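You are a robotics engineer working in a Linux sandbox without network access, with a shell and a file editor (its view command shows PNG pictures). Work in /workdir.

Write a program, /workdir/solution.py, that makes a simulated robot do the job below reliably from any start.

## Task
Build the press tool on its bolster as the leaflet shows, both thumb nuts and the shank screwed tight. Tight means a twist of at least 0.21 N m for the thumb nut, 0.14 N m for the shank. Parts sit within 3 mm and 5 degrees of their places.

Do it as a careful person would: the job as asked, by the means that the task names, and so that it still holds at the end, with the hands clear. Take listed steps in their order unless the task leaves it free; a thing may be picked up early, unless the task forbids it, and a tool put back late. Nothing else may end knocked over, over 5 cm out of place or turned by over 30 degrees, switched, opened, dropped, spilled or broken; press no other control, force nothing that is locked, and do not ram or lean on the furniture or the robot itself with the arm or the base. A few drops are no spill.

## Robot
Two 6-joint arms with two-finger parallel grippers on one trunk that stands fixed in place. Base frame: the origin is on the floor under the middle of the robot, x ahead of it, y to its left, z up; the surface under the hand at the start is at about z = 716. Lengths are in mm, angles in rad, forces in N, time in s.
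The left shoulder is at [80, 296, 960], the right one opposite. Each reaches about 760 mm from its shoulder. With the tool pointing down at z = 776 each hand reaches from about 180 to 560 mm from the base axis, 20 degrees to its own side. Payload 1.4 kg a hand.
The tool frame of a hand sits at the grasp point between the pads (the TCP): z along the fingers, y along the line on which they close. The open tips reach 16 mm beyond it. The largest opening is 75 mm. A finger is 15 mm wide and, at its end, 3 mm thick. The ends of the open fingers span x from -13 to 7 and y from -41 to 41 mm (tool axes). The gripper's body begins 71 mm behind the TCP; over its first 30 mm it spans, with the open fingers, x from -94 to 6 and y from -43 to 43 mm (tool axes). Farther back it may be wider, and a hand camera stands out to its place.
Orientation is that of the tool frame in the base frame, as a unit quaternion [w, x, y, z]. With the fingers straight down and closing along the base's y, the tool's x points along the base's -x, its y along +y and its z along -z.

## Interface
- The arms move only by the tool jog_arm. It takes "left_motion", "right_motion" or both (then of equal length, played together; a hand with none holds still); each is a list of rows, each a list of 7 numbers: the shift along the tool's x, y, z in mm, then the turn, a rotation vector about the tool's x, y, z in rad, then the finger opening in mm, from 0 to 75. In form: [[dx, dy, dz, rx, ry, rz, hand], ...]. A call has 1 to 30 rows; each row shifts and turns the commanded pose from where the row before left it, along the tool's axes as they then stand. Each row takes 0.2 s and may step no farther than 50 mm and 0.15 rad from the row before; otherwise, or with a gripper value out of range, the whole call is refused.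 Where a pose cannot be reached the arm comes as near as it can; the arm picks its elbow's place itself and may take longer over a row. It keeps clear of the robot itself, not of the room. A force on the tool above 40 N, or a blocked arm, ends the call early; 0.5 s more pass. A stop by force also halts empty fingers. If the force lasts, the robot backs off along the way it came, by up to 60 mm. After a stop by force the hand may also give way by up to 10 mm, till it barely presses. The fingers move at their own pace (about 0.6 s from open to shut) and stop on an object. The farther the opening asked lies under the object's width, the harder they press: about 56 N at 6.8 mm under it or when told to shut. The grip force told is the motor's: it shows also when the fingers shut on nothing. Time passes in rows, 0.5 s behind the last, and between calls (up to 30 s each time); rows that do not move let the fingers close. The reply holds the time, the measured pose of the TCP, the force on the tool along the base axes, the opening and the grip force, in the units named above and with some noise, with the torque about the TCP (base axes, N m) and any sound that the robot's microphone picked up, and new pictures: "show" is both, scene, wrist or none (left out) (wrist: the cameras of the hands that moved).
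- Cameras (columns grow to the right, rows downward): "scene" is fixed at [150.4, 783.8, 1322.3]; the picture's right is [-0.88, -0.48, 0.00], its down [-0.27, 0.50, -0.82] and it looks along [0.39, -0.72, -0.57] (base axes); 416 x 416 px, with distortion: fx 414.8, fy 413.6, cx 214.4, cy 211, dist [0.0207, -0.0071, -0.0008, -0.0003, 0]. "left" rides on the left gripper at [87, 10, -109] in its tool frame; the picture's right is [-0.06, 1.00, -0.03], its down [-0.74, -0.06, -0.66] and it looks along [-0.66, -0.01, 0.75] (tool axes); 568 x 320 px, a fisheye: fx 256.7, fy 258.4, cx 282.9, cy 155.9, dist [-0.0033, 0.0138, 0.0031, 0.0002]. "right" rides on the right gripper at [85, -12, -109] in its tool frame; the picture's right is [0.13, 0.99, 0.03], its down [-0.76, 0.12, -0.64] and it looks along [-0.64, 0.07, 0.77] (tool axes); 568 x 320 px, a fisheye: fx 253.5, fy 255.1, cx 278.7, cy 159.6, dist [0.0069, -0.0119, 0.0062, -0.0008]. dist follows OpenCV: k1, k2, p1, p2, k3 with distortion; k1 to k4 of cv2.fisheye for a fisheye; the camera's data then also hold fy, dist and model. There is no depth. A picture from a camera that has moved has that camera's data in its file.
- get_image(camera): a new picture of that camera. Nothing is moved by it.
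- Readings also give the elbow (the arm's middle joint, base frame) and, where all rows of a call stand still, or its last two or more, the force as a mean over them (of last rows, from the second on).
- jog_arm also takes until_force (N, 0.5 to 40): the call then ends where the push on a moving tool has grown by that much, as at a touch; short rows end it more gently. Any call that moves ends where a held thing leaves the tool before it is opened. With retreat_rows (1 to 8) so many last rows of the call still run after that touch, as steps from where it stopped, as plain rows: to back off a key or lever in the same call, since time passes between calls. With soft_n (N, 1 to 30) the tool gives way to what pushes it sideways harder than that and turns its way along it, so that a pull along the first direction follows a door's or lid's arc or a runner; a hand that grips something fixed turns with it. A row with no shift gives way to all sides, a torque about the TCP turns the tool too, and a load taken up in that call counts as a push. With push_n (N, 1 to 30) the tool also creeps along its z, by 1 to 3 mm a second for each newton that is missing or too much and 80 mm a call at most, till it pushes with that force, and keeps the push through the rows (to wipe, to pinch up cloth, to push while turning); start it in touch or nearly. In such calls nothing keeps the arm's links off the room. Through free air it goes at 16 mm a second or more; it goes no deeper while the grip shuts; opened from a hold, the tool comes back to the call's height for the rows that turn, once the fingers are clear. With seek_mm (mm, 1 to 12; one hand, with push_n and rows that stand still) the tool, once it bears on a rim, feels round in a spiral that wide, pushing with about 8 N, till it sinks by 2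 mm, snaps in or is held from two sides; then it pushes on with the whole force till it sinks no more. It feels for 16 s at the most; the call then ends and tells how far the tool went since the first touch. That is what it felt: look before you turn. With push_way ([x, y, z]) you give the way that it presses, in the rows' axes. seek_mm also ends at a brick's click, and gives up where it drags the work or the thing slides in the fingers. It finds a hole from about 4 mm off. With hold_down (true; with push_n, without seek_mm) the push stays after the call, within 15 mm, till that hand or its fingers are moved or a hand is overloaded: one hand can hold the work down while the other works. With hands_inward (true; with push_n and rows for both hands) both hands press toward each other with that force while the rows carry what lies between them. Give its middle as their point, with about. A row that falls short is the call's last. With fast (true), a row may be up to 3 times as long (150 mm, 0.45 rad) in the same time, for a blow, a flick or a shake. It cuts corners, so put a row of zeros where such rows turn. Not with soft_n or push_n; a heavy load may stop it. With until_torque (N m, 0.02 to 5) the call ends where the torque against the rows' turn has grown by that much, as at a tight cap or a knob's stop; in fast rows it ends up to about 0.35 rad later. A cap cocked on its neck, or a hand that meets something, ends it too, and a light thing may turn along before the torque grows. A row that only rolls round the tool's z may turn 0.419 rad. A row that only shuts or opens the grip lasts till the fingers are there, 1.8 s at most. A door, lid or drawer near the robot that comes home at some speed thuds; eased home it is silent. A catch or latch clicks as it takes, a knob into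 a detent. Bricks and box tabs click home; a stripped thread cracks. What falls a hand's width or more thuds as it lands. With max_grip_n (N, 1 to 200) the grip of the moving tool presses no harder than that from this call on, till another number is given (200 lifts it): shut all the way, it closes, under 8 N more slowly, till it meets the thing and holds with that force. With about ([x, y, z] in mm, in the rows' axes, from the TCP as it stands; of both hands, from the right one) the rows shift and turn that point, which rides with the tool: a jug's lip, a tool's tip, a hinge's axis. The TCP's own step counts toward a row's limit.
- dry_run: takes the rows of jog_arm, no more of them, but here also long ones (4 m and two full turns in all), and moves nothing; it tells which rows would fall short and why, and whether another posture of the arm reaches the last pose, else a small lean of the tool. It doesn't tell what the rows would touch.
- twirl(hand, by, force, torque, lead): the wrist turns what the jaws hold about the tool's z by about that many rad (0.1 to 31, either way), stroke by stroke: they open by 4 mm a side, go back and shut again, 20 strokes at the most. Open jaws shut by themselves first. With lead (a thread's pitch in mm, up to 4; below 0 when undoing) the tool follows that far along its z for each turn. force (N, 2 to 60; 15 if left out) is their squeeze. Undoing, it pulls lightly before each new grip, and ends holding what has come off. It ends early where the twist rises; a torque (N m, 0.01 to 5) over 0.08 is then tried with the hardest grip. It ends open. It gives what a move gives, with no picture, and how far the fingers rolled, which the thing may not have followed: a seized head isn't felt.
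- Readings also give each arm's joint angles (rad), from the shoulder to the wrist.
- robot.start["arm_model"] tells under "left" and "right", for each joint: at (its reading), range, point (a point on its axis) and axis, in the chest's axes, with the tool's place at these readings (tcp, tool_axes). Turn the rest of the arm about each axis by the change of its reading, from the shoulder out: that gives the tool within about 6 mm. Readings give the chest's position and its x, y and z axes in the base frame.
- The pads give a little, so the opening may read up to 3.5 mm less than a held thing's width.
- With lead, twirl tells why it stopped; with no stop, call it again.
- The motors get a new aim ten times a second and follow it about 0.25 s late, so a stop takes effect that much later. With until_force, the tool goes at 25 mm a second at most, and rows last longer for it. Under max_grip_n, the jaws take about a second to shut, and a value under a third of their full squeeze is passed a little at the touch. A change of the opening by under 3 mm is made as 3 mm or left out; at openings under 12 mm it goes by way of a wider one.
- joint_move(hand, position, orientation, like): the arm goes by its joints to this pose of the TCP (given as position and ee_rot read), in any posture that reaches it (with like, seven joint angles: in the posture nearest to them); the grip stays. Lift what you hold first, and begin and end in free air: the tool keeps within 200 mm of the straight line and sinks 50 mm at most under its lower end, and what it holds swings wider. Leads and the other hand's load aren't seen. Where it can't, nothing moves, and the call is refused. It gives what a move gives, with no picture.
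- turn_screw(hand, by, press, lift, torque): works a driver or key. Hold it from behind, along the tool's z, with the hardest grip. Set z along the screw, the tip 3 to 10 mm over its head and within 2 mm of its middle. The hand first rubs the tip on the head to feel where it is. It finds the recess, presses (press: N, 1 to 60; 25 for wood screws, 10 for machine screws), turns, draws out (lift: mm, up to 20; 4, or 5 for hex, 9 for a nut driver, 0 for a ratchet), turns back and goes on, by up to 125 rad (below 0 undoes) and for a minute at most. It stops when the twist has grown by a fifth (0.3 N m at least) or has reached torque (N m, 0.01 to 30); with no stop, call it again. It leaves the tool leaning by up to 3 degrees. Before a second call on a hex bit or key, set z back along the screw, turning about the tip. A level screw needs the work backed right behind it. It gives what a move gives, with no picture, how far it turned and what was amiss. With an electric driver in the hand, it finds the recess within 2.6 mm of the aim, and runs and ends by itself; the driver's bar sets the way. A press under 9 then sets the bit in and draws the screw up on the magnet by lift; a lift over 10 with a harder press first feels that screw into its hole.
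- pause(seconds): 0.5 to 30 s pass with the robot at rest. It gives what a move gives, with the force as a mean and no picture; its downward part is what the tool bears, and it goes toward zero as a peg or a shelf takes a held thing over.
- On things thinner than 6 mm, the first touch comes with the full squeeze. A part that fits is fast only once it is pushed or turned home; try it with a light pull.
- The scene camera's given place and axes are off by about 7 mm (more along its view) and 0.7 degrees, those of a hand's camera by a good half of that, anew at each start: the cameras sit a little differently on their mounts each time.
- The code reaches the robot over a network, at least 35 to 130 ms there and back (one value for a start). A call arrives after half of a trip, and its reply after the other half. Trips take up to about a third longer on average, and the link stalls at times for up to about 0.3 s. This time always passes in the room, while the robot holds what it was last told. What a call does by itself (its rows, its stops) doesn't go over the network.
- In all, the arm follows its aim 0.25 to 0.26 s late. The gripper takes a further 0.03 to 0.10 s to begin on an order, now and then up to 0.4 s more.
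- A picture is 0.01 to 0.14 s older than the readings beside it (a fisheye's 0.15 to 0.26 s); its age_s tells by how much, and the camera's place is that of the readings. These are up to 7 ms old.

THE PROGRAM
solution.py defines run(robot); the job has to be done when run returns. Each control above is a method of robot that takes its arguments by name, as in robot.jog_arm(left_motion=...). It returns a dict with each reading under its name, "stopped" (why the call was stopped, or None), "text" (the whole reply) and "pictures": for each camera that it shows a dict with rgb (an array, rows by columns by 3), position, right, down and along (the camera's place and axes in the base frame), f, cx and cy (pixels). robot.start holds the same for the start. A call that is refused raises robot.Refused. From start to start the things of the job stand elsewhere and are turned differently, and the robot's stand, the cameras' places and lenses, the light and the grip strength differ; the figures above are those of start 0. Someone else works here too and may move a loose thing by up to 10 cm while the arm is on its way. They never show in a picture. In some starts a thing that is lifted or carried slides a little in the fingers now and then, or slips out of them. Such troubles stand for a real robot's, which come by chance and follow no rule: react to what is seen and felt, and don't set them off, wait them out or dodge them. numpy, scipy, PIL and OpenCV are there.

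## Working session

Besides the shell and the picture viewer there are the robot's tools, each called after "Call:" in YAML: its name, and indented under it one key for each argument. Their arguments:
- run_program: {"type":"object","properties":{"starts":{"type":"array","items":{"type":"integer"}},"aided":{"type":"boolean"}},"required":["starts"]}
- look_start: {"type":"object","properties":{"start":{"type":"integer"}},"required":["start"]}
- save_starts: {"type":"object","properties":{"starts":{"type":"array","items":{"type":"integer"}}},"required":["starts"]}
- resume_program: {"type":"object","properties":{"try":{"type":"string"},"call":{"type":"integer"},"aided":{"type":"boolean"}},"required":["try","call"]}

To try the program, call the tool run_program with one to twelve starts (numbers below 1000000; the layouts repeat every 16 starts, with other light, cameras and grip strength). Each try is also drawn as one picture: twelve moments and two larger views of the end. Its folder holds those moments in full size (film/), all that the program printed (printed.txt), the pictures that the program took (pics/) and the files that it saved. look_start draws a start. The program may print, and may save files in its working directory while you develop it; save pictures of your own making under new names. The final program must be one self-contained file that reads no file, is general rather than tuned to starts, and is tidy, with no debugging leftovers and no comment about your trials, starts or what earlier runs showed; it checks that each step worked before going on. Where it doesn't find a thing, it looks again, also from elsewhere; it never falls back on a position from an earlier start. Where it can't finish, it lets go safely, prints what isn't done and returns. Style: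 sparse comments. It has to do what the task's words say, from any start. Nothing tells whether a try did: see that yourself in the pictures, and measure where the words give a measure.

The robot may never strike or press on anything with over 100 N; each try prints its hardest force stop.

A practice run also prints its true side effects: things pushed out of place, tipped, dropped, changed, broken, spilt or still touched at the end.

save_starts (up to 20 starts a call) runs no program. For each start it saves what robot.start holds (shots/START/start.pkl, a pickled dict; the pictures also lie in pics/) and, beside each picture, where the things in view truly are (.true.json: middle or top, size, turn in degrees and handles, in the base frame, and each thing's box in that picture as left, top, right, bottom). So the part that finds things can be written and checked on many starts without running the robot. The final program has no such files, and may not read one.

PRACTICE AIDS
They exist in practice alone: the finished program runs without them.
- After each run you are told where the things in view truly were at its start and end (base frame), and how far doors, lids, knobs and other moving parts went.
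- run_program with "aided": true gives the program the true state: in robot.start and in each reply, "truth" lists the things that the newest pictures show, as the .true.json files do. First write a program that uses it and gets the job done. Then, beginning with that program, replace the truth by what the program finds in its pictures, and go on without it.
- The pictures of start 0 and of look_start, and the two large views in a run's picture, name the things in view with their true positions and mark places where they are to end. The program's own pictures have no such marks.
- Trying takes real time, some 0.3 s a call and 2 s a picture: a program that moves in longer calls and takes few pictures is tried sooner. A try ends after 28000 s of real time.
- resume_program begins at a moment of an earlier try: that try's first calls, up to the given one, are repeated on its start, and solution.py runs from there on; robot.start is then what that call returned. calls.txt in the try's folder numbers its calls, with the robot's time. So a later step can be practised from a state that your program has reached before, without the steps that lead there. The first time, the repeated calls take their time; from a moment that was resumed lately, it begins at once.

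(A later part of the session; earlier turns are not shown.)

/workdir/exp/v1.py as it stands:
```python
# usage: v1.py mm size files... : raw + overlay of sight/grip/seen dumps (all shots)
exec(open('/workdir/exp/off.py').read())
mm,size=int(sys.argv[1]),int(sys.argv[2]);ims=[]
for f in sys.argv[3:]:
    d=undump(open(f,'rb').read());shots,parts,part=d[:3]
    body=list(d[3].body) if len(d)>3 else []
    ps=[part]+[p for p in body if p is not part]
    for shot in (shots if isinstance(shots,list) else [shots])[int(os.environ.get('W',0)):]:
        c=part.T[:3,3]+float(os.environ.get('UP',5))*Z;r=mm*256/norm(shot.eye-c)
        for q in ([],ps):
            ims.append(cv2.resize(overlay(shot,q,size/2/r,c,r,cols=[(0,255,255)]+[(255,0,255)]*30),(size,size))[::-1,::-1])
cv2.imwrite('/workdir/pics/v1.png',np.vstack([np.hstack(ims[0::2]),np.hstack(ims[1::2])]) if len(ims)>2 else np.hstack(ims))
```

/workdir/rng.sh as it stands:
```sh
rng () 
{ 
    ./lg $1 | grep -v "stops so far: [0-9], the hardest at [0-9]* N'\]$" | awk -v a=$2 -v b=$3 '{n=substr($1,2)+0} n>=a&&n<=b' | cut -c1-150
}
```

Call:
run_program:
  starts: [240,241,242,244,245,246,248,250,252,255]

```text
start 240: the program ran to its end; ended at 4635 s after 3332 calls; force stops 0; side effects: pt shank is still touched; picture: runs/038_start240/film.png
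truly, at the start (base frame, mm): guide pillar middle [561.0, 391.0, 766.0], turned -12.0 degrees; long dowel middle [549.0, 296.0, 747.0], turned 9.0 degrees; brass spacer middle [502.0, 198.0, 721.0], turned 85.0 degrees; pillar spring middle [385.0, 346.0, 737.0], turned 147.0 degrees; bronze guide bush middle [458.0, 400.0, 727.0], turned 145.0 degrees; guide pillar middle [555.0, 344.0, 766.0], turned 171.0 degrees; long dowel middle [544.0, 248.0, 747.0], turned 20.0 degrees; brass spacer middle [310.0, 27.0, 721.0], turned 138.0 degrees; pillar spring middle [711.0, 332.0, 737.0], turned -89.0 degrees; bronze guide bush middle [360.0, 144.0, 727.0], turned 112.0 degrees; die plate middle [333.0, -245.0, 723.0], turned -152.0 degrees; stripper plate middle [581.0, 2.0, 721.0], turned 153.0 degrees; punch plate middle [585.0, -277.0, 738.0], turned 27.0 degrees; thin punch middle [395.0, -62.0, 738.0], turned -150.0 degrees; thick punch middle [430.0, 337.0, 738.0], turned 84.0 degrees; thin punch middle [647.0, 344.0, 738.0], turned -115.0 degrees
truly, at the end (base frame, mm): guide pillar middle [476.0, 118.0, 766.0], turned 149.0 degrees; long dowel middle [470.0, 91.0, 747.0], turned 173.0 degrees; pillar spring middle [456.0, -6.0, 757.0], turned 36.0 degrees; bronze guide bush middle [476.0, 118.0, 789.0], turned -143.0 degrees; guide pillar middle [455.0, -6.0, 766.0], turned 126.0 degrees; long dowel middle [460.0, 22.0, 747.0], turned -158.0 degrees; pillar spring middle [475.0, 119.0, 757.0], turned 176.0 degrees; bronze guide bush middle [455.0, -6.0, 789.0], turned 81.0 degrees; die plate middle [465.0, 57.0, 743.0], turned -99.0 degrees; stripper plate middle [465.0, 57.0, 764.0], turned -99.0 degrees; punch plate middle [458.0, 67.0, 835.0],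 turned 78.0 degrees; thin punch middle [455.0, 49.0, 813.0], turned 144.0 degrees; thick punch middle [458.0, 66.0, 813.0], turned -18.0 degrees; thin punch middle [462.0, 84.0, 813.0], turned -68.0 degrees; head plate middle [458.0, 67.0, 841.0], turned 78.0 degrees; thumb nut middle [466.0, 101.0, 853.0], turned -148.0 degrees
Trying again: the stripper plate is not where it was.
Trying again: the stripper plate is not where it was.
Trying again: the stripper plate is not where it was.
Trying again: the stripper plate is not where it was.
Trying again: the stripper plate is not where it was.
Trying again: the stripper plate is not where it was.
Trying again: the bush is not where it was.
Trying again: the punch plate does not go in.
Trying again: the punch plate does not go in.
Trying again: the punch plate does not go in.
Trying again: the shank does not take the thread.
Trying again: the shank is not where it was.
EXC RuntimeError: wall cap

start 241: the program ran to its end; ended at 923 s after 709 calls; force stops 0; side effects: none; picture: runs/038_start241/film.png
truly, at the start (base frame, mm): guide pillar middle [437.0, 401.0, 777.0], turned -110.0 degrees; long dowel middle [452.0, 301.0, 756.0], turned -36.0 degrees; brass spacer middle [346.0, 457.0, 729.0], turned 178.0 degrees; pillar spring middle [460.0, 102.0, 745.0], turned -177.0 degrees; bronze guide bush middle [178.0, 532.0, 736.0], turned -171.0 degrees; guide pillar middle [445.0, 351.0, 777.0], turned 96.0 degrees; long dowel middle [459.0, 251.0, 756.0], turned 140.0 degrees; brass spacer middle [251.0, 40.0, 729.0], turned -151.0 degrees; pillar spring middle [536.0, 470.0, 745.0], turned -113.0 degrees; bronze guide bush middle [263.0, 267.0, 736.0], turned 142.0 degrees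; die plate middle [608.0, -226.0, 731.0], turned 29.0 degrees; stripper plate middle [295.0, -287.0, 729.0], turned 137.0 degrees; punch plate middle [421.0, -216.0, 747.0], turned -76.0 degrees; thin punch middle [539.0, 50.0, 747.0], turned 48.0 degrees; thick punch middle [500.0, 213.0, 747.0], turned -43.0 degrees; thin punch middle [512.0, 19.0, 747.0], turned -95.0 degrees
truly, at the end (base frame, mm): guide pillar middle [437.0, 401.0, 777.0], turned -110.0 degrees; long dowel middle [452.0, 301.0, 756.0], turned -36.0 degrees; brass spacer middle [346.0, 457.0, 729.0], turned 178.0 degrees; pillar spring middle [460.0, 102.0, 745.0], turned -177.0 degrees; bronze guide bush middle [178.0, 532.0, 736.0], turned -171.0 degrees; guide pillar middle [445.0, 351.0, 777.0], turned 96.0 degrees; long dowel middle [421.0, 5.0, 756.0], turned -168.0 degrees; brass spacer middle [251.0, 40.0, 729.0], turned -151.0 degrees; pillar spring middle [536.0, 470.0, 745.0], turned -113.0 degrees; bronze guide bush middle [263.0, 267.0, 736.0], turned 142.0 degrees; die plate middle [608.0, -226.0, 731.0], turned 29.0 degrees; stripper plate middle [295.0, -287.0, 729.0], turned 137.0 degrees; punch plate middle [421.0, -216.0, 747.0], turned -76.0 degrees; thin punch middle [539.0, 50.0, 747.0], turned 48.0 degrees; thick punch middle [500.0, 213.0, 747.0], turned -43.0 degrees; thin punch middle [512.0, 19.0, 747.0], turned -95.0 degrees
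Trying again: the dowel jams.
Trying again: the dowel jams.
Stopped: too many tries came to nothing. Not done: fit dowel, fit die plate, fit spacer, fit stripper plate, fit pillar, fit spring, fit bush, fit punch plate, fit thin punch, fit thick punch, fit head plate, fit thumb nut, tighten thumb nut, fit shank, tighten shank.

start 242: the program ran to its end; ended at 3329 s after 2257 calls; force stops 0; side effects: none; picture: runs/038_start242/film.png
truly, at the start (base frame, mm): guide pillar middle [607.0, 237.0, 779.0], turned -81.0 degrees; long dowel middle [624.0, 138.0, 759.0], turned -122.0 degrees; brass spacer middle [656.0, 32.0, 732.0], turned 73.0 degrees; pillar spring middle [785.0, 249.0, 748.0], turned -27.0 degrees; bronze guide bush middle [389.0, 130.0, 738.0], turned -163.0 degrees; guide pillar middle [615.0, 188.0, 779.0], turned 110.0 degrees; long dowel middle [633.0, 88.0, 759.0], turned 67.0 degrees; brass spacer middle [726.0, 150.0, 732.0], turned -97.0 degrees; pillar spring middle [515.0, 275.0, 748.0], turned 73.0 degrees; bronze guide bush middle [427.0, 295.0, 738.0], turned -71.0 degrees; die plate middle [384.0, 29.0, 733.0], turned -88.0 degrees; stripper plate middle [388.0, -497.0, 732.0], turned 174.0 degrees; punch plate middle [560.0, -398.0, 750.0], turned 135.0 degrees; thin punch middle [534.0, 346.0, 750.0], turned 41.0 degrees; thick punch middle [569.0, -268.0, 750.0], turned 59.0 degrees; thin punch middle [455.0, 78.0, 750.0], turned -87.0 degrees
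truly, at the end (base frame, mm): guide pillar middle [545.0, -49.0, 779.0], turned -114.0 degrees; pillar spring middle [613.0, -162.0, 769.0], turned -149.0 degrees; bronze guide bush middle [612.0, -162.0, 802.0], turned 176.0 degrees; guide pillar middle [613.0, -162.0, 779.0], turned 33.0 degrees; long dowel middle [599.0, -137.0, 759.0], turned 59.0 degrees; pillar spring middle [544.0, -49.0, 769.0], turned 21.0 degrees; bronze guide bush middle [545.0, -49.0, 802.0], turned -117.0 degrees; die plate middle [579.0, -106.0, 755.0], turned -58.0 degrees; stripper plate middle [578.0, -106.0, 776.0], turned 122.0 degrees; punch plate middle [579.0, -105.0, 820.0], turned -60.0 degrees; thin punch middle [569.0, -89.0, 797.0], turned -51.0 degrees; thick punch middle [579.0, -105.0, 797.0], turned 17.0 degrees; thin punch middle [588.0, -121.0, 796.0], turned -165.0 degrees; head plate middle [578.0, -105.0, 826.0], turned -61.0 degrees; thumb nut middle [560.0, -73.0, 839.0], turned 126.0 degrees; thumb nut middle [597.0, -137.0, 839.0], turned -87.0 degrees
Trying again: the die plate is not where it was.
Trying again: the left arm was stopped: stopped in row 6 (left hand): the held thing left the tool; the commanded pose is now the measured one.
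The press tool is built and screwed tight.

start 244: the program ran to its end; ended at 2302 s after 1628 calls; force stops 0; side effects: none; picture: runs/038_start244/film.png
truly, at the start (base frame, mm): guide pillar middle [507.0, 326.0, 781.0], turned 103.0 degrees; long dowel middle [531.0, 230.0, 761.0], turned -5.0 degrees; brass spacer middle [306.0, 307.0, 734.0], turned 15.0 degrees; pillar spring middle [395.0, 218.0, 750.0], turned 110.0 degrees; bronze guide bush middle [614.0, 245.0, 741.0], turned -174.0 degrees; guide pillar middle [519.0, 278.0, 781.0], turned -12.0 degrees; long dowel middle [543.0, 181.0, 761.0], turned -149.0 degrees; brass spacer middle [327.0, 137.0, 734.0], turned -74.0 degrees; pillar spring middle [498.0, 416.0, 750.0], turned -62.0 degrees; bronze guide bush middle [493.0, 481.0, 741.0], turned 152.0 degrees; die plate middle [360.0, -355.0, 736.0], turned 52.0 degrees; stripper plate middle [353.0, -45.0, 734.0], turned 78.0 degrees; punch plate middle [550.0, -315.0, 752.0], turned 91.0 degrees; thin punch middle [389.0, 151.0, 752.0], turned 168.0 degrees; thick punch middle [600.0, 31.0, 752.0], turned 157.0 degrees; thin punch middle [359.0, 434.0, 752.0], turned -21.0 degrees
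truly, at the end (base frame, mm): guide pillar middle [469.0, 16.0, 781.0], turned 78.0 degrees; brass spacer middle [482.0, -10.0, 768.0], turned -133.0 degrees; pillar spring middle [534.0, -97.0, 771.0], turned -1.0 degrees; bronze guide bush middle [533.0, -97.0, 804.0], turned 153.0 degrees; guide pillar middle [533.0, -97.0, 781.0], turned 166.0 degrees; long dowel middle [520.0, -72.0, 761.0], turned -177.0 degrees; pillar spring middle [469.0, 16.0, 771.0], turned -138.0 degrees; bronze guide bush middle [470.0, 16.0, 804.0], turned 119.0 degrees; die plate middle [501.0, -40.0, 757.0], turned -59.0 degrees; stripper plate middle [501.0, -40.0, 778.0], turned -59.0 degrees; punch plate middle [501.0, -40.0, 821.0], turned -62.0 degrees; head plate middle [501.0, -41.0, 826.0], turned 118.0 degrees; thumb nut middle [484.0, -9.0, 840.0], turned -37.0 degrees; thumb nut middle [518.0, -72.0, 840.0], turned 1.0 degrees; shank middle [501.0, -41.0, 848.0], turned 16.0 degrees
The press tool is built and screwed tight.

start 245: the program ran to its end; ended at 3996 s after 2499 calls; force stops 0; side effects: pt shank is still touched; picture: runs/038_start245/film.png
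truly, at the start (base frame, mm): guide pillar middle [498.0, 250.0, 771.0], turned 64.0 degrees; long dowel middle [521.0, 151.0, 751.0], turned -152.0 degrees; brass spacer middle [396.0, 277.0, 723.0], turned -37.0 degrees; pillar spring middle [314.0, 341.0, 740.0], turned 171.0 degrees; bronze guide bush middle [287.0, 150.0, 730.0], turned 13.0 degrees; guide pillar middle [510.0, 201.0, 771.0], turned 126.0 degrees; long dowel middle [533.0, 102.0, 751.0], turned 122.0 degrees; brass spacer middle [313.0, 33.0, 723.0], turned -135.0 degrees; pillar spring middle [681.0, 280.0, 740.0], turned -30.0 degrees; bronze guide bush middle [408.0, 394.0, 730.0], turned -61.0 degrees; die plate middle [340.0, -191.0, 725.0], turned 4.0 degrees; stripper plate middle [562.0, -237.0, 723.0], turned -99.0 degrees; punch plate middle [460.0, -297.0, 742.0], turned 84.0 degrees; thin punch middle [572.0, 243.0, 742.0], turned 20.0 degrees; thick punch middle [609.0, 162.0, 742.0], turned 160.0 degrees; thin punch middle [323.0, 171.0, 742.0], turned 23.0 degrees
truly, at the end (base frame, mm): guide pillar middle [405.0, 21.0, 771.0], turned -60.0 degrees; bronze guide bush middle [466.0, -97.0, 794.0], turned 128.0 degrees; guide pillar middle [467.0, -96.0, 771.0], turned -52.0 degrees; bronze guide bush middle [406.0, 21.0, 794.0], turned -52.0 degrees; die plate middle [435.0, -37.0, 747.0], turned 120.0 degrees; stripper plate middle [436.0, -38.0, 768.0], turned 119.0 degrees; punch plate middle [436.0, -38.0, 812.0], turned -64.0 degrees; head plate middle [436.0, -39.0, 818.0], turned -64.0 degrees; thumb nut middle [420.0, -5.0, 831.0], turned 31.0 degrees; thumb nut middle [453.0, -71.0, 831.0], turned 81.0 degrees; shank middle [436.0, -39.0, 840.0], turned 160.0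 degrees; bolster middle [436.0, -37.0, 729.0], turned -60.0 degrees; pin stand middle [489.0, 170.0, 730.0], turned -77.0 degrees; press tool leaflet middle [751.0, -31.0, 842.0], turned -82.0 degrees
Trying again: the left arm was stopped: stopped in row 5 (left hand): the held thing left the tool; the commanded pose is now the measured one.
Trying again: the shank does not take the thread.
Trying again: the shank does not take the thread.
Trying again: the shank does not take the thread.
Trying again: the shank does not take the thread.
Trying again: the shank does not take the thread.
Trying again: the shank does not take the thread.
EXC RuntimeError: wall cap

start 246: the program ran to its end; ended at 2265 s after 1525 calls; force stops 0; side effects: none; picture: runs/038_start246/film.png
truly, at the start (base frame, mm): guide pillar middle [519.0, 447.0, 773.0], turned -132.0 degrees; long dowel middle [498.0, 345.0, 752.0], turned -138.0 degrees; brass spacer middle [332.0, 108.0, 724.0], turned 53.0 degrees; pillar spring middle [679.0, 373.0, 741.0], turned 130.0 degrees; bronze guide bush middle [315.0, 353.0, 731.0], turned -144.0 degrees; guide pillar middle [508.0, 396.0, 773.0], turned 174.0 degrees; long dowel middle [488.0, 294.0, 752.0], turned 57.0 degrees; brass spacer middle [649.0, 193.0, 724.0], turned -9.0 degrees; pillar spring middle [382.0, 204.0, 741.0], turned -80.0 degrees; bronze guide bush middle [412.0, 490.0, 731.0], turned 101.0 degrees; die plate middle [426.0, -260.0, 726.0], turned 37.0 degrees; stripper plate middle [549.0, -133.0, 724.0], turned 108.0 degrees; punch plate middle [640.0, -286.0, 743.0], turned -162.0 degrees; thin punch middle [429.0, 160.0, 743.0], turned 70.0 degrees; thick punch middle [470.0, 171.0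, 743.0], turned -135.0 degrees; thin punch middle [595.0, -3.0, 743.0], turned -89.0 degrees
truly, at the end (base frame, mm): guide pillar middle [496.0, 111.0, 773.0], turned -15.0 degrees; pillar spring middle [496.0, 111.0, 763.0], turned 44.0 degrees; bronze guide bush middle [501.0, -25.0, 797.0], turned 133.0 degrees; guide pillar middle [501.0, -25.0, 773.0], turned -19.0 degrees; pillar spring middle [502.0, -25.0, 763.0], turned -117.0 degrees; bronze guide bush middle [496.0, 111.0, 797.0], turned 122.0 degrees; die plate middle [499.0, 43.0, 748.0], turned -87.0 degrees; stripper plate middle [499.0, 43.0, 770.0], turned 93.0 degrees; punch plate middle [499.0, 43.0, 815.0], turned -89.0 degrees; head plate middle [498.0, 44.0, 821.0], turned -89.0 degrees; thumb nut middle [498.0, 81.0, 835.0], turned 161.0 degrees; thumb nut middle [499.0, 5.0, 835.0], turned -26.0 degrees; shank middle [498.0, 44.0, 844.0], turned -29.0 degrees; pin stand middle [476.0, 376.0, 731.0], turned -101.0 degrees
Trying again: the spacer is not where it was.
The press tool is built and screwed tight.

start 248: the program ran to its end; ended at 2386 s after 1567 calls; force stops 0; side effects: none; picture: runs/038_start248/film.png
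truly, at the start (base frame, mm): guide pillar middle [520.0, 477.0, 774.0], turned 55.0 degrees; long dowel middle [554.0, 382.0, 753.0], turned 124.0 degrees; brass spacer middle [419.0, 247.0, 726.0], turned 8.0 degrees; pillar spring middle [320.0, 302.0, 742.0], turned -35.0 degrees; bronze guide bush middle [477.0, 587.0, 733.0], turned 17.0 degrees; guide pillar middle [537.0, 430.0, 774.0], turned -20.0 degrees; long dowel middle [570.0, 334.0, 753.0], turned -113.0 degrees; brass spacer middle [327.0, 175.0, 726.0], turned 101.0 degrees; pillar spring middle [360.0, 601.0, 742.0], turned 154.0 degrees; bronze guide bush middle [635.0, 271.0, 733.0], turned -80.0 degrees; die plate middle [416.0, -24.0, 728.0], turned 25.0 degrees; stripper plate middle [369.0, 89.0, 726.0], turned 94.0 degrees; punch plate middle [526.0, -211.0, 744.0], turned -147.0 degrees; thin punch middle [628.0, 193.0, 744.0], turned -129.0 degrees; thick punch middle [372.0, 467.0, 744.0], turned -41.0 degrees; thin punch middle [596.0, 261.0, 744.0], turned -112.0 degrees
truly, at the end (base frame, mm): guide pillar middle [547.0, 200.0, 774.0], turned 16.0 degrees; pillar spring middle [506.0, 75.0, 764.0], turned -169.0 degrees; bronze guide bush middle [548.0, 199.0, 797.0], turned -31.0 degrees; guide pillar middle [505.0, 74.0, 774.0], turned -74.0 degrees; pillar spring middle [547.0, 200.0, 764.0], turned 43.0 degrees; bronze guide bush middle [505.0, 75.0, 797.0], turned -98.0 degrees; die plate middle [526.0, 137.0, 749.0], turned -108.0 degrees; stripper plate middle [526.0, 137.0, 771.0], turned -108.0 degrees; punch plate middle [526.0, 137.0, 814.0], turned 70.0 degrees; head plate middle [527.0, 137.0, 820.0], turned 70.0 degrees; thumb nut middle [514.0, 102.0, 834.0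], turned 118.0 degrees; thumb nut middle [539.0, 171.0, 834.0], turned 153.0 degrees; shank middle [527.0, 137.0, 843.0], turned -86.0 degrees; pin stand middle [519.0, 397.0, 733.0], turned -71.0 degrees
The press tool is built and screwed tight.

start 250: the program ran to its end; ended at 1697 s after 1217 calls; force stops 0; side effects: none; picture: runs/038_start250/film.png
truly, at the start (base frame, mm): guide pillar middle [483.0, 280.0, 778.0], turned -164.0 degrees; long dowel middle [470.0, 181.0, 758.0], turned 148.0 degrees; brass spacer middle [353.0, -112.0, 731.0], turned -94.0 degrees; pillar spring middle [539.0, 4.0, 747.0], turned 113.0 degrees; bronze guide bush middle [335.0, 273.0, 738.0], turned 80.0 degrees; guide pillar middle [476.0, 231.0, 778.0], turned 130.0 degrees; long dowel middle [464.0, 131.0, 758.0], turned 45.0 degrees; brass spacer middle [424.0, 62.0, 731.0], turned 66.0 degrees; pillar spring middle [597.0, 136.0, 747.0], turned 92.0 degrees; bronze guide bush middle [338.0, 38.0, 738.0], turned -12.0 degrees; die plate middle [403.0, -428.0, 733.0], turned 45.0 degrees; stripper plate middle [411.0, -287.0, 731.0], turned -96.0 degrees; punch plate middle [493.0, -285.0, 749.0], turned 79.0 degrees; thin punch middle [546.0, 54.0, 749.0], turned 177.0 degrees; thick punch middle [530.0, 113.0, 749.0], turned 117.0 degrees; thin punch middle [283.0, -123.0, 749.0], turned 2.0 degrees
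truly, at the end (base frame, mm): guide pillar middle [482.0, 280.0, 778.0], turned -164.0 degrees; long dowel middle [321.0, 209.0, 754.0], turned -124.0 degrees; brass spacer middle [353.0, -112.0, 731.0], turned -94.0 degrees; pillar spring middle [539.0, 4.0, 747.0], turned 113.0 degrees; bronze guide bush middle [335.0, 273.0, 738.0], turned 80.0 degrees; guide pillar middle [476.0, 230.0, 778.0], turned 129.0 degrees; long dowel middle [484.0, -99.0, 758.0], turned -32.0 degrees; brass spacer middle [424.0, 62.0, 731.0], turned 66.0 degrees; pillar spring middle [597.0, 136.0, 747.0], turned 92.0 degrees; bronze guide bush middle [338.0, 38.0, 738.0], turned -12.0 degrees; die plate middle [403.0, -428.0, 733.0], turned 45.0 degrees; stripper plate middle [411.0, -287.0, 731.0], turned -96.0 degrees; punch plate middle [493.0, -285.0, 749.0], turned 79.0 degrees; thin punch middle [546.0, 54.0, 749.0], turned 177.0 degrees; thick punch middle [530.0, 113.0, 749.0], turned 117.0 degrees; thin punch middle [283.0, -123.0, 749.0], turned 2.0 degrees
Trying again: the dowel jams.
Trying again: the dowel jams.
Trying again: the dowel jams.
Trying again: the dowel jams.
Trying again: the dowel jams.
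Trying again: the dowel jams.
Trying again: the dowel jams.
Trying again: the dowel is not where it was.
Stopped: no hand can bring the dowel to its place. Not done: fit dowel, fit die plate, fit spacer, fit stripper plate, fit pillar, fit spring, fit bush, fit punch plate, fit thin punch, fit thick punch, fit head plate, fit thumb nut, tighten thumb nut, fit shank, tighten shank.

start 252: the program ran to its end; ended at 3084 s after 2064 calls; force stops 0; side effects: none; picture: runs/038_start252/film.png
truly, at the start (base frame, mm): guide pillar middle [576.0, 404.0, 778.0], turned -110.0 degrees; long dowel middle [557.0, 305.0, 758.0], turned -58.0 degrees; brass spacer middle [666.0, 455.0, 731.0], turned -174.0 degrees; pillar spring middle [477.0, 515.0, 747.0], turned 59.0 degrees; bronze guide bush middle [527.0, 184.0, 738.0], turned -83.0 degrees; guide pillar middle [567.0, 355.0, 778.0], turned -68.0 degrees; long dowel middle [547.0, 256.0, 758.0], turned 170.0 degrees; brass spacer middle [408.0, 285.0, 731.0], turned -89.0 degrees; pillar spring middle [407.0, 21.0, 747.0], turned 176.0 degrees; bronze guide bush middle [454.0, 325.0, 738.0], turned -150.0 degrees; die plate middle [427.0, -378.0, 733.0], turned 107.0 degrees; stripper plate middle [388.0, -134.0, 731.0], turned 38.0 degrees; punch plate middle [589.0, -190.0, 749.0], turned -133.0 degrees; thin punch middle [415.0, 134.0, 749.0], turned -87.0 degrees; thick punch middle [422.0, 470.0, 749.0], turned -72.0 degrees; thin punch middle [688.0, 332.0, 749.0], turned 101.0 degrees
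truly, at the end (base frame, mm): guide pillar middle [490.0, 80.0, 778.0], turned -150.0 degrees; pillar spring middle [490.0, 80.0, 768.0], turned -32.0 degrees; bronze guide bush middle [553.0, -36.0, 801.0], turned -95.0 degrees; guide pillar middle [554.0, -35.0, 778.0], turned -73.0 degrees; pillar spring middle [554.0, -35.0, 768.0], turned 130.0 degrees; bronze guide bush middle [491.0, 80.0, 801.0], turned 24.0 degrees; die plate middle [522.0, 22.0, 754.0], turned 120.0 degrees; stripper plate middle [523.0, 22.0, 775.0], turned 119.0 degrees; punch plate middle [522.0, 22.0, 819.0], turned -63.0 degrees; head plate middle [521.0, 23.0, 825.0], turned 117.0 degrees; thumb nut middle [505.0, 55.0, 838.0], turned -168.0 degrees; thumb nut middle [539.0, -10.0, 839.0], turned 167.0 degrees; shank middle [521.0, 23.0, 847.0], turned 159.0 degrees; pin stand middle [535.0, 336.0, 738.0], turned -101.0 degrees
Trying again: the spacer is not where it was.
Trying again: the right arm was stopped: stopped in row 7 (right hand): the held thing left the tool; the commanded pose is now the measured one.
Trying again: the left arm was stopped: stopped in row 6 (left hand): the held thing left the tool; the commanded pose is now the measured one.
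Trying again: the bush is not where it was.
Trying again: the left arm was stopped: stopped in row 5 (left hand): the held thing left the tool; the commanded pose is now the measured one.
The press tool is built and screwed tight.

start 255: the program ran to its end; ended at 2265 s after 1509 calls; force stops 0; side effects: none; picture: runs/038_start255/film.png
truly, at the start (base frame, mm): guide pillar middle [439.0, 413.0, 764.0], turned -127.0 degrees; long dowel middle [434.0, 314.0, 745.0], turned -81.0 degrees; brass spacer middle [546.0, 321.0, 718.0], turned -140.0 degrees; pillar spring middle [339.0, 595.0, 734.0], turned -68.0 degrees; bronze guide bush middle [205.0, 583.0, 725.0], turned -14.0 degrees; guide pillar middle [436.0, 363.0, 764.0], turned -42.0 degrees; long dowel middle [432.0, 264.0, 745.0], turned 31.0 degrees; brass spacer middle [273.0, -22.0, 718.0], turned -116.0 degrees; pillar spring middle [257.0, 388.0, 734.0], turned -72.0 degrees; bronze guide bush middle [200.0, 394.0, 725.0], turned -133.0 degrees; die plate middle [260.0, 77.0, 720.0], turned 129.0 degrees; stripper plate middle [361.0, -137.0, 718.0], turned -8.0 degrees; punch plate middle [501.0, -177.0, 736.0], turned 54.0 degrees; thin punch middle [249.0, 199.0, 736.0], turned -171.0 degrees; thick punch middle [185.0, 283.0, 736.0], turned -44.0 degrees; thin punch middle [469.0, 577.0, 736.0], turned 125.0 degrees
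truly, at the end (base frame, mm): guide pillar middle [412.0, 173.0, 765.0], turned -160.0 degrees; pillar spring middle [412.0, 173.0, 755.0], turned -152.0 degrees; bronze guide bush middle [413.0, 173.0, 787.0], turned -84.0 degrees; guide pillar middle [456.0, 51.0, 765.0], turned 11.0 degrees; pillar spring middle [456.0, 51.0, 755.0], turned 158.0 degrees; bronze guide bush middle [455.0, 51.0, 787.0], turned 142.0 degrees; die plate middle [433.0, 112.0, 741.0], turned 111.0 degrees; stripper plate middle [434.0, 112.0, 762.0], turned -70.0 degrees; punch plate middle [434.0, 112.0, 805.0], turned 108.0 degrees; head plate middle [434.0, 113.0, 810.0], turned 109.0 degrees; thumb nut middle [445.0, 78.0, 824.0], turned -88.0 degrees; thumb nut middle [422.0, 147.0, 823.0], turned 77.0 degrees; shank middle [434.0, 113.0, 832.0], turned 84.0 degrees; pin stand middle [409.0, 340.0, 725.0], turned -92.0 degrees
Trying again: the left arm was stopped: out of reach.
The press tool is built and screwed tight.
```

```bash
cd /workdir; . ./rng.sh; rng 038_start241 75 260 | grep -v -E "route|trim|reach|align|look |slide" | cut -c1-150 | head -90
```

```text
[75 97] MOUNT 0.81 0.78
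[75 97] cand stripper plate 0.82 [292 -288 5] True True
[75 97] cand punch plate 0.79 [419 -216 23] True True
[75 97] cand bolster 0.76 [398 36 11] True True
[75 97] cand die plate 0.75 [605 -225 7] True True
[75 97] cand head plate 0.71 [290 -153 6] True True
[75 97] cand die plate 0.15 [371 97 7] False False
[75 97] cand die plate 0.14 [430 -22 7] False False
[75 97] cand head plate 0.08 [358 68 6] False False
[75 97] cand bolster 0.05 [844 585 11] False True
[75 97] cand punch plate 0.05 [368 -280 23] False False
[75 97] cand punch plate 0.03 [469 -150 23] False True
[75 97] cand spring 0.73 [456 102 21] True True
[75 97] cand spring 0.73 [531 472 21] True True
[75 97] cand thick punch 0.65 [496 214 23] True True
[75 97] cand thumb nut 0.65 [515 365 8] True True
[75 97] cand thumb nut 0.60 [343 192 8] True True
[75 97] cand thin punch 0.60 [508 20 23] True True
[75 97] cand thin punch 0.57 [536 50 23] True True
[75 97] cand bush 0.56 [172 532 12] True True
[75 97] cand spacer 0.54 [340 458 5] True True
[75 97] cand spacer 0.54 [248 40 5] True True
[75 97] cand bush 0.53 [258 267 12] True True
[75 97] cand shank 0.52 [308 19 12] True True
[75 97] cand thin punch 0.45 [494 213 23] False False
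[75 97] cand spacer 0.32 [173 531 5] False True
[75 97] cand bush 0.29 [252 42 12] False False
[75 97] cand thick punch 0.28 [509 22 23] False False
[75 97] cand thick punch 0.26 [538 50 23] False False
[75 97] cand spacer 0.23 [258 272 5] False False
[75 97] cand bush 0.20 [337 460 12] False False
[75 97] cand spacer 0.14 [326 10 5] False False
[75 97] cand spacer 0.11 [505 215 5] False False
[75 97] cand bush 0.11 [327 14 12] False False
[75 97] cand shank 0.11 [234 688 12] False True
[75 97] cand bush 0.11 [321 30 12] False False
[75 97] cand shank 0.10 [334 696 12] False True
[75 97] cand shank 0.10 [320 694 12] False True
[75 97] cand spacer 0.10 [359 200 5] False False
[75 97] cand thumb nut 0.09 [314 17 8] False False
[75 97] cand thumb nut 0.09 [226 690 8] False True
[75 97] cand thick punch 0.07 [637 25 23] False True
[75 97] cand bush 0.05 [660 685 12] False True
[75 97] cand spacer 0.05 [315 -328 9] False False
[75 97] cand thick punch 0.05 [665 662 23] False True
[75 97] cand thumb nut 0.05 [286 691 8] False True
[75 97] cand thumb nut 0.03 [867 633 8] False True
[75 97] cand thumb nut 0.03 [866 595 8] False True
[75 97] cand spacer 0.03 [335 -301 14] False True
[75 97] cand spacer 0.03 [318 -175 16] False True
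[75 97] cand spacer 0.02 [310 -115 16] False True
[75 97] cand bush 0.02 [473 5 30] False False
[75 97] cand thumb nut 0.02 [867 663 8] False True
[75 97] cand bush 0.01 [309 -132 24] False True
[75 97] cand bush 0.01 [316 -173 23] False True
[75 97] cand thin punch 0.00 [669 665 23] False True
[75 97] cand spacer 0.00 [312 -137 16] False True
[75 97] cand thick punch -0.00 [687 -561 23] False True
[75 97] cand bush -0.01 [448 -190 25] False True
[75 97] cand thick punch -0.01 [506 -590 23] False True
[75 97] cand thin punch -0.02 [517 691 23] False True
[75 97] cand thick punch -0.02 [633 656 23] False True
[75 97] cand bush -0.03 [440 -158 25] False True
[75 97] cand thin punch -0.04 [641 668 23] False True
[75 97] cand shank -0.07 [873 442 12] False True
[75 97] SURVEY 0.97 []
[75 97] PLAN dowel [455 252 32.1]
[75 97] way 2.28 [(array([455., 252., 4]), np.int64(0), 0, np.float64(0.21)), (array([417., 4., 4]), np.int64(0), 0, np.float64(0.07))]
[78 131] was [455 252 32.1]
[78 131] confirm [0 0 -0.4] 0.81 0.12
[83 139] GRIP dowel -1.14 [-0.3 0.7 -0.1]
[84 139] track [0 0] 0 [0 0 0 0.2 0.1 0] 0.59
[84 139] way 2.07 [(array([455., 252., 4]), np.int64(0), 0, np.float64(0.0)), (array([417., 4., 4]), np.int64(0), 0, np.float64(0.07))]
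[88 145] lookout 8 2.41 1.31 [471.7 -134.6 65.6] [10.3 -253.4 92.6]
[93 151] track [0 1] 0 [-0.2 0.1 -0.1 -0.2 -11.7 0] 0.93
[93 151] SIGHT [-2.7 1.1 42.3] [10.3 -0.3 1.8]
[100 158] track [0 0] 0 [0.1 0.2 -0.3 -0.9 -3.9 0] 0.82
[100 158] SIGHT [3.6 -1.9 25.5] [0 -8.2 -0.4]
[108 167] track [0 0] 0 [-0.2 0.1 0 0 -4.9 0] 0.83
[108 167] SIGHT [0.1 1 14.5] [15.3 5.6 -4.6]
[108 167] PECK dowel 0 [0 0] [-0.4 0.2 -3.2] [0.1 1] -3.01
[109 170] lower 0.00 [0.1 0.6 10] [-2.3 11.6 2.6] [7.3 -2.8 9.7]
[110 172] lower 0.00 [0.1 0.6 10] [-2.3 11.6 2.7] [4.4 -1.8 8.1]
[111 174] lower 6.00 [0.5 0.6 5] [-7 4.4 3.9] [1.6 0.7 11.5]
[112 176] lower 6.00 [0.3 0.8 2.5] [-8.6 2.7 3.2] [-2 2.1 10.9]
[113 178] lower 6.00 [0.1 0.6 2.2] [-8.7 2.5 2.8] [-3.5 2.5 11.2]
[115 178] track [0 1] 0 [-0.1 0 -0.2 -0.2 7.3 0] 0.78
[115 178] SIGHT [0.3 0.3 1.5] [-14.1 6.2 2.5]
[116 180] lower 0.00 [0.7 1 1.5] [-13.9 5.7 2.5] [-5.4 3.7 6.4]
[117 182] lower 6.00 [0.7 0.1 0.2] [-12.7 3.2 6.4] [-0.4 0.6 8.8]
```

```bash
cd /workdir; . ./rng.sh; rng 038_start241 117 240 | grep -v -E "route|trim|reach|align|look |slide|way|was|lookout" | cut -c1-130 | head -70; grep -E "SEEN|TROUBLE" runs/038_start241/log.txt | tr -s ' ' | cut -c1-130
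```

```text
[117 182] lower 6.00 [0.7 0.1 0.2] [-12.7 3.2 6.4] [-0.4 0.6 8.8]
[122 186] SEEN dowel 0.23 2.50 5.30 0.40 0.32 [-0.1 0.3 2.7] 0.61
[122 186] PLAN dowel [416.4 4.4 34.8]
[127 193] confirm [-0.4 0.7 -0.1] 0.69 0.37
[135 204] GRIP dowel -1.14 [0.5 -0.6 0.5]
[136 204] track [0 0] 0 [0 0 0 0 0 0] 0.57
[141 209] track [0 0] 0 [0 0.1 -0.2 0.1 9.1 0] 0.73
[141 209] SIGHT [-0.1 0.2 2.9] [-7.5 5 0.1]
[142 211] lower 0.00 [0.4 0.3 3.3] [-8.2 3.9 0.6] [-1.5 0.7 3.3]
[143 213] lower 6.00 [0.4 0.1 2] [-8 1.5 0.1] [-2.1 1.4 9.4]
[145 213] track [0 0] 0 [0.2 0 -0.1 -0.4 3.4 0] 0.67
[145 213] SIGHT [-0.3 0 2] [-10.6 5 -0.5]
[146 215] lower 0.00 [-0.3 0.3 2.2] [-10.7 5.6 -0.5] [-3.8 3.8 6.3]
[147 217] lower 6.00 [0.1 0.3 1.9] [-10.4 4.8 1.1] [0.8 -0.6 11.8]
[148 219] lower 12.00 [-0.3 -0.3 1.1] [-11.5 3.9 1.4] [0.8 -0.7 16.2]
[153 223] SEEN dowel 1.14 3.00 10.31 2.35 0.43 [-0.3 0.6 3.4] 0.64
[153 223] PLAN dowel [416.2 4.7 35.6]
[158 230] confirm [-1.3 -0.4 0] 0.84 0.41
[165 240] GRIP dowel -1.14 [0.9 -0.8 1]
[166 240] track [0 0] 0 [0 0 0 0.2 -0.3 0] 0.67
[171 246] track [0 0] 0 [-0.1 0 0.2 0.1 -8.8 0] 0.53
[171 246] SIGHT [-0.7 -0.2 3.3] [4.6 -8.1 0]
[172 248] lower 0.00 [-1.1 -0.6 3.3] [5.2 -8.6 -1.5] [-0.5 0.7 5.8]
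[173 250] lower 6.00 [-1.3 -1 3.2] [-4.2 -1.4 1.3] [-4 2.4 10.3]
[175 250] track [0 0] 0 [-0.1 0 0 0.2 -2.6 0] 0.67
[175 250] SIGHT [-0.6 -0.1 3.3] [-2 -4.6 1.6]
[176 252] lower 0.00 [-1.2 -0.7 3.3] [0 -6.1 -1.8] [-4 3.3 6.2]
[177 254] lower 6.00 [0.2 0.7 3.2] [-2.9 -4.3 1.6] [-4.3 2.6 11.2]
[178 256] lower 12.00 [-1.5 -1.7 3.3] [-3 -2.2 -5.1] [-5.4 4.1 16.6]
[180 256] track [-1 2] 0 [-0.2 0 -0.2 -0.2 4 0] 0.64
[180 256] SIGHT [0.2 0.6 1.4] [-5.1 1.1 0.3]
[181 258] lower 0.00 [1.8 2.8 1.4] [-3.5 0.3 6.2] [-1.8 3 7.1]
[182 260] lower 6.00 [1.8 2.1 1.4] [-5.1 0.6 6.1] [0.7 1.7 9.7]
[183 262] lower 12.00 [1.2 1.9 1.5] [-3.7 2.2 4.1] [-2.8 3.4 15.2]
[184 264] lower 18.00 [1.4 1.5 1.6] [-3.4 3 3.9] [-1.5 1.6 21.5]
[186 264] track [0 0] 0 [0.4 0 -0.2 -0.6 8.9 0] 0.76
[186 264] SIGHT [-0.3 0.1 1.6] [-8.5 9.7 0.9]
[191 269] SEEN dowel 1.56 3.50 10.09 1.30 0.39 [-0.2 0.1 3.9] 0.66
[191 269] PLAN dowel [416.3 4.3 36]
[196 277] confirm [-0.7 0.2 0] 0.75 0.42
[204 288] GRIP dowel -1.14 [0.6 -0.7 1.1]
[205 288] track [1 0] 0 [0 0 0 0 0.2 0] 0.56
[210 294] track [0 0] 0 [-0.1 0 0 0.2 -0.5 0] 0.42
[210 294] SIGHT [-1 -0.8 3.9] [-2 -3.5 0.1]
[211 296] lower 0.00 [-1.6 -1.7 3.7] [-2.6 -4.3 -0.6] [1.6 -0.8 5.9]
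[212 298] lower 6.00 [-1.1 -1.9 3.7] [-5.8 -3.3 -0.9] [-1.1 -0.3 10.7]
[214 298] track [0 0] 0 [0 0 0 0.1 3.1 0] 0.53
[214 298] SIGHT [-1.1 -0.9 3.9] [-7 -0.1 -0.9]
[215 300] lower 0.00 [-2 -1.6 4] [-6.3 0.2 -3.7] [-0.3 -0.1 6.5]
[216 302] lower 6.00 [-2.2 -1.6 3.9] [-6.2 0.5 -4.2] [-1.9 1.3 9.7]
[217 305] lower 12.00 [-2.2 -1.6 3.9] [-7.1 2.9 -4.7] [-3 2.6 17]
[219 305] track [0 0] 0 [-0.2 0 0.1 0.3 -4.5 0] 0.47
[219 305] SIGHT [-0.9 -0.7 3.8] [-4.9 -2.8 -2.1]
[220 307] lower 0.00 [0 0.5 3.9] [-3.9 -3.4 0.8] [-5.1 3.5 7.3]
[221 309] lower 6.00 [-0.8 -0.9 3.7] [-5.9 -2.3 -2.4] [-2.3 1.5 11.1]
[222 311] lower 12.00 [-0.4 -0.5 3.7] [-6.6 -0.7 -2.1] [-3.7 3.4 17]
[223 313] lower 18.00 [-1.1 -1.8 3.5] [-7.3 1.1 -5.1] [-1.8 1.5 22.4]
[225 313] track [0 1] 0 [-0.1 0 0.2 0.4 -10.3 0] 0.69
[225 313] SIGHT [-0.6 -0.5 2.6] [2 -5.6 -3]
[227 316] lower 0.00 [-0.7 0.5 2.8] [8.5 -7.8 -1.8] [0.6 -0.2 5.9]
[228 318] lower 6.00 [1.1 2.3 2.9] [2.6 -5 5] [-2.1 2.3 10.8]
[229 320] lower 12.00 [0.2 0.8 2.9] [1.2 -4.3 1.2] [-1.9 1.6 17]
[230 322] lower 18.00 [-0.9 -1 2.9] [0.7 -2.2 -4] [-2.9 1.9 22.2]
[232 322] track [0 0] 0 [-0.1 0 0.1 0.4 -6.1 0] 0.80
[232 322] SIGHT [-0.3 -0.2 2.5] [5.7 -7.1 -3.3]
[234 325] lower 0.00 [1.8 3.5 2.5] [9.3 -7.7 4.5] [1.9 -0.2 4.8]
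[235 327] lower 6.00 [0.3 1.4 2.2] [4.9 -4.3 0.8] [-0.5 0.6 11.2]
[236 329] lower 12.00 [0.7 1.1 2.3] [2.4 -4.1 1.6] [-2.6 1.6 16.7]
[237 331] lower 18.00 [0 0.3 2.5] [1.6 -3.9 -2.2] [-3.1 1.9 21.1]
[239 331] track [0 1] 0 [-0.4 0 -0.3 0.1 4.1 0] 0.83
[122 186] SEEN dowel 0.23 2.50 5.30 0.40 0.32 [-0.1 0.3 2.7] 0.61
[153 223] SEEN dowel 1.14 3.00 10.31 2.35 0.43 [-0.3 0.6 3.4] 0.64
[191 269] SEEN dowel 1.56 3.50 10.09 1.30 0.39 [-0.2 0.1 3.9] 0.66
[244 336] SEEN dowel 1.81 4.00 10.26 1.61 0.36 [-0.3 0.6 4.2] 0.69
[293 399] SEEN dowel 2.13 3.50 11.00 2.01 0.40 [-0.1 -0. 3.8] 0.71
[368 502] TROUBLE the dowel jams 
[420 568] SEEN dowel 0.57 3.50 9.76 2.60 0.40 [-0.4 0.4 3.6] 0.67
[500 669] TROUBLE the dowel jams 
[529 703] SEEN dowel 2.36 4.00 11.67 2.63 0.41 [0.1 0.7 4. ] 0.73
[566 747] SEEN dowel 2.27 4.00 9.36 1.53 0.37 [0. 0.5 4.2] 0.67
[611 801] SEEN dowel 1.29 4.00 10.91 4.71 0.40 [ 0.1 -0.1 4.3] 0.64
[649 846] SEEN dowel 1.96 3.50 11.80 1.88 0.38 [-0. 0.1 3.8] 0.66
[675 877] SEEN dowel 1.15 4.50 12.69 3.89 0.45 [0.1 0.4 4.2] 0.78
[705 912] SEEN dowel 0.52 4.50 8.37 4.36 0.34 [-0.2 0.5 4.6] 0.68
```

```bash
cd /workdir/exp; export OMP_NUM_THREADS=1; UP=35 python v1.py 50 400 ../runs/038_start241/0122_seen.pkl ../runs/038_start241/0244_seen.pkl
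```

```text
(no output)
```

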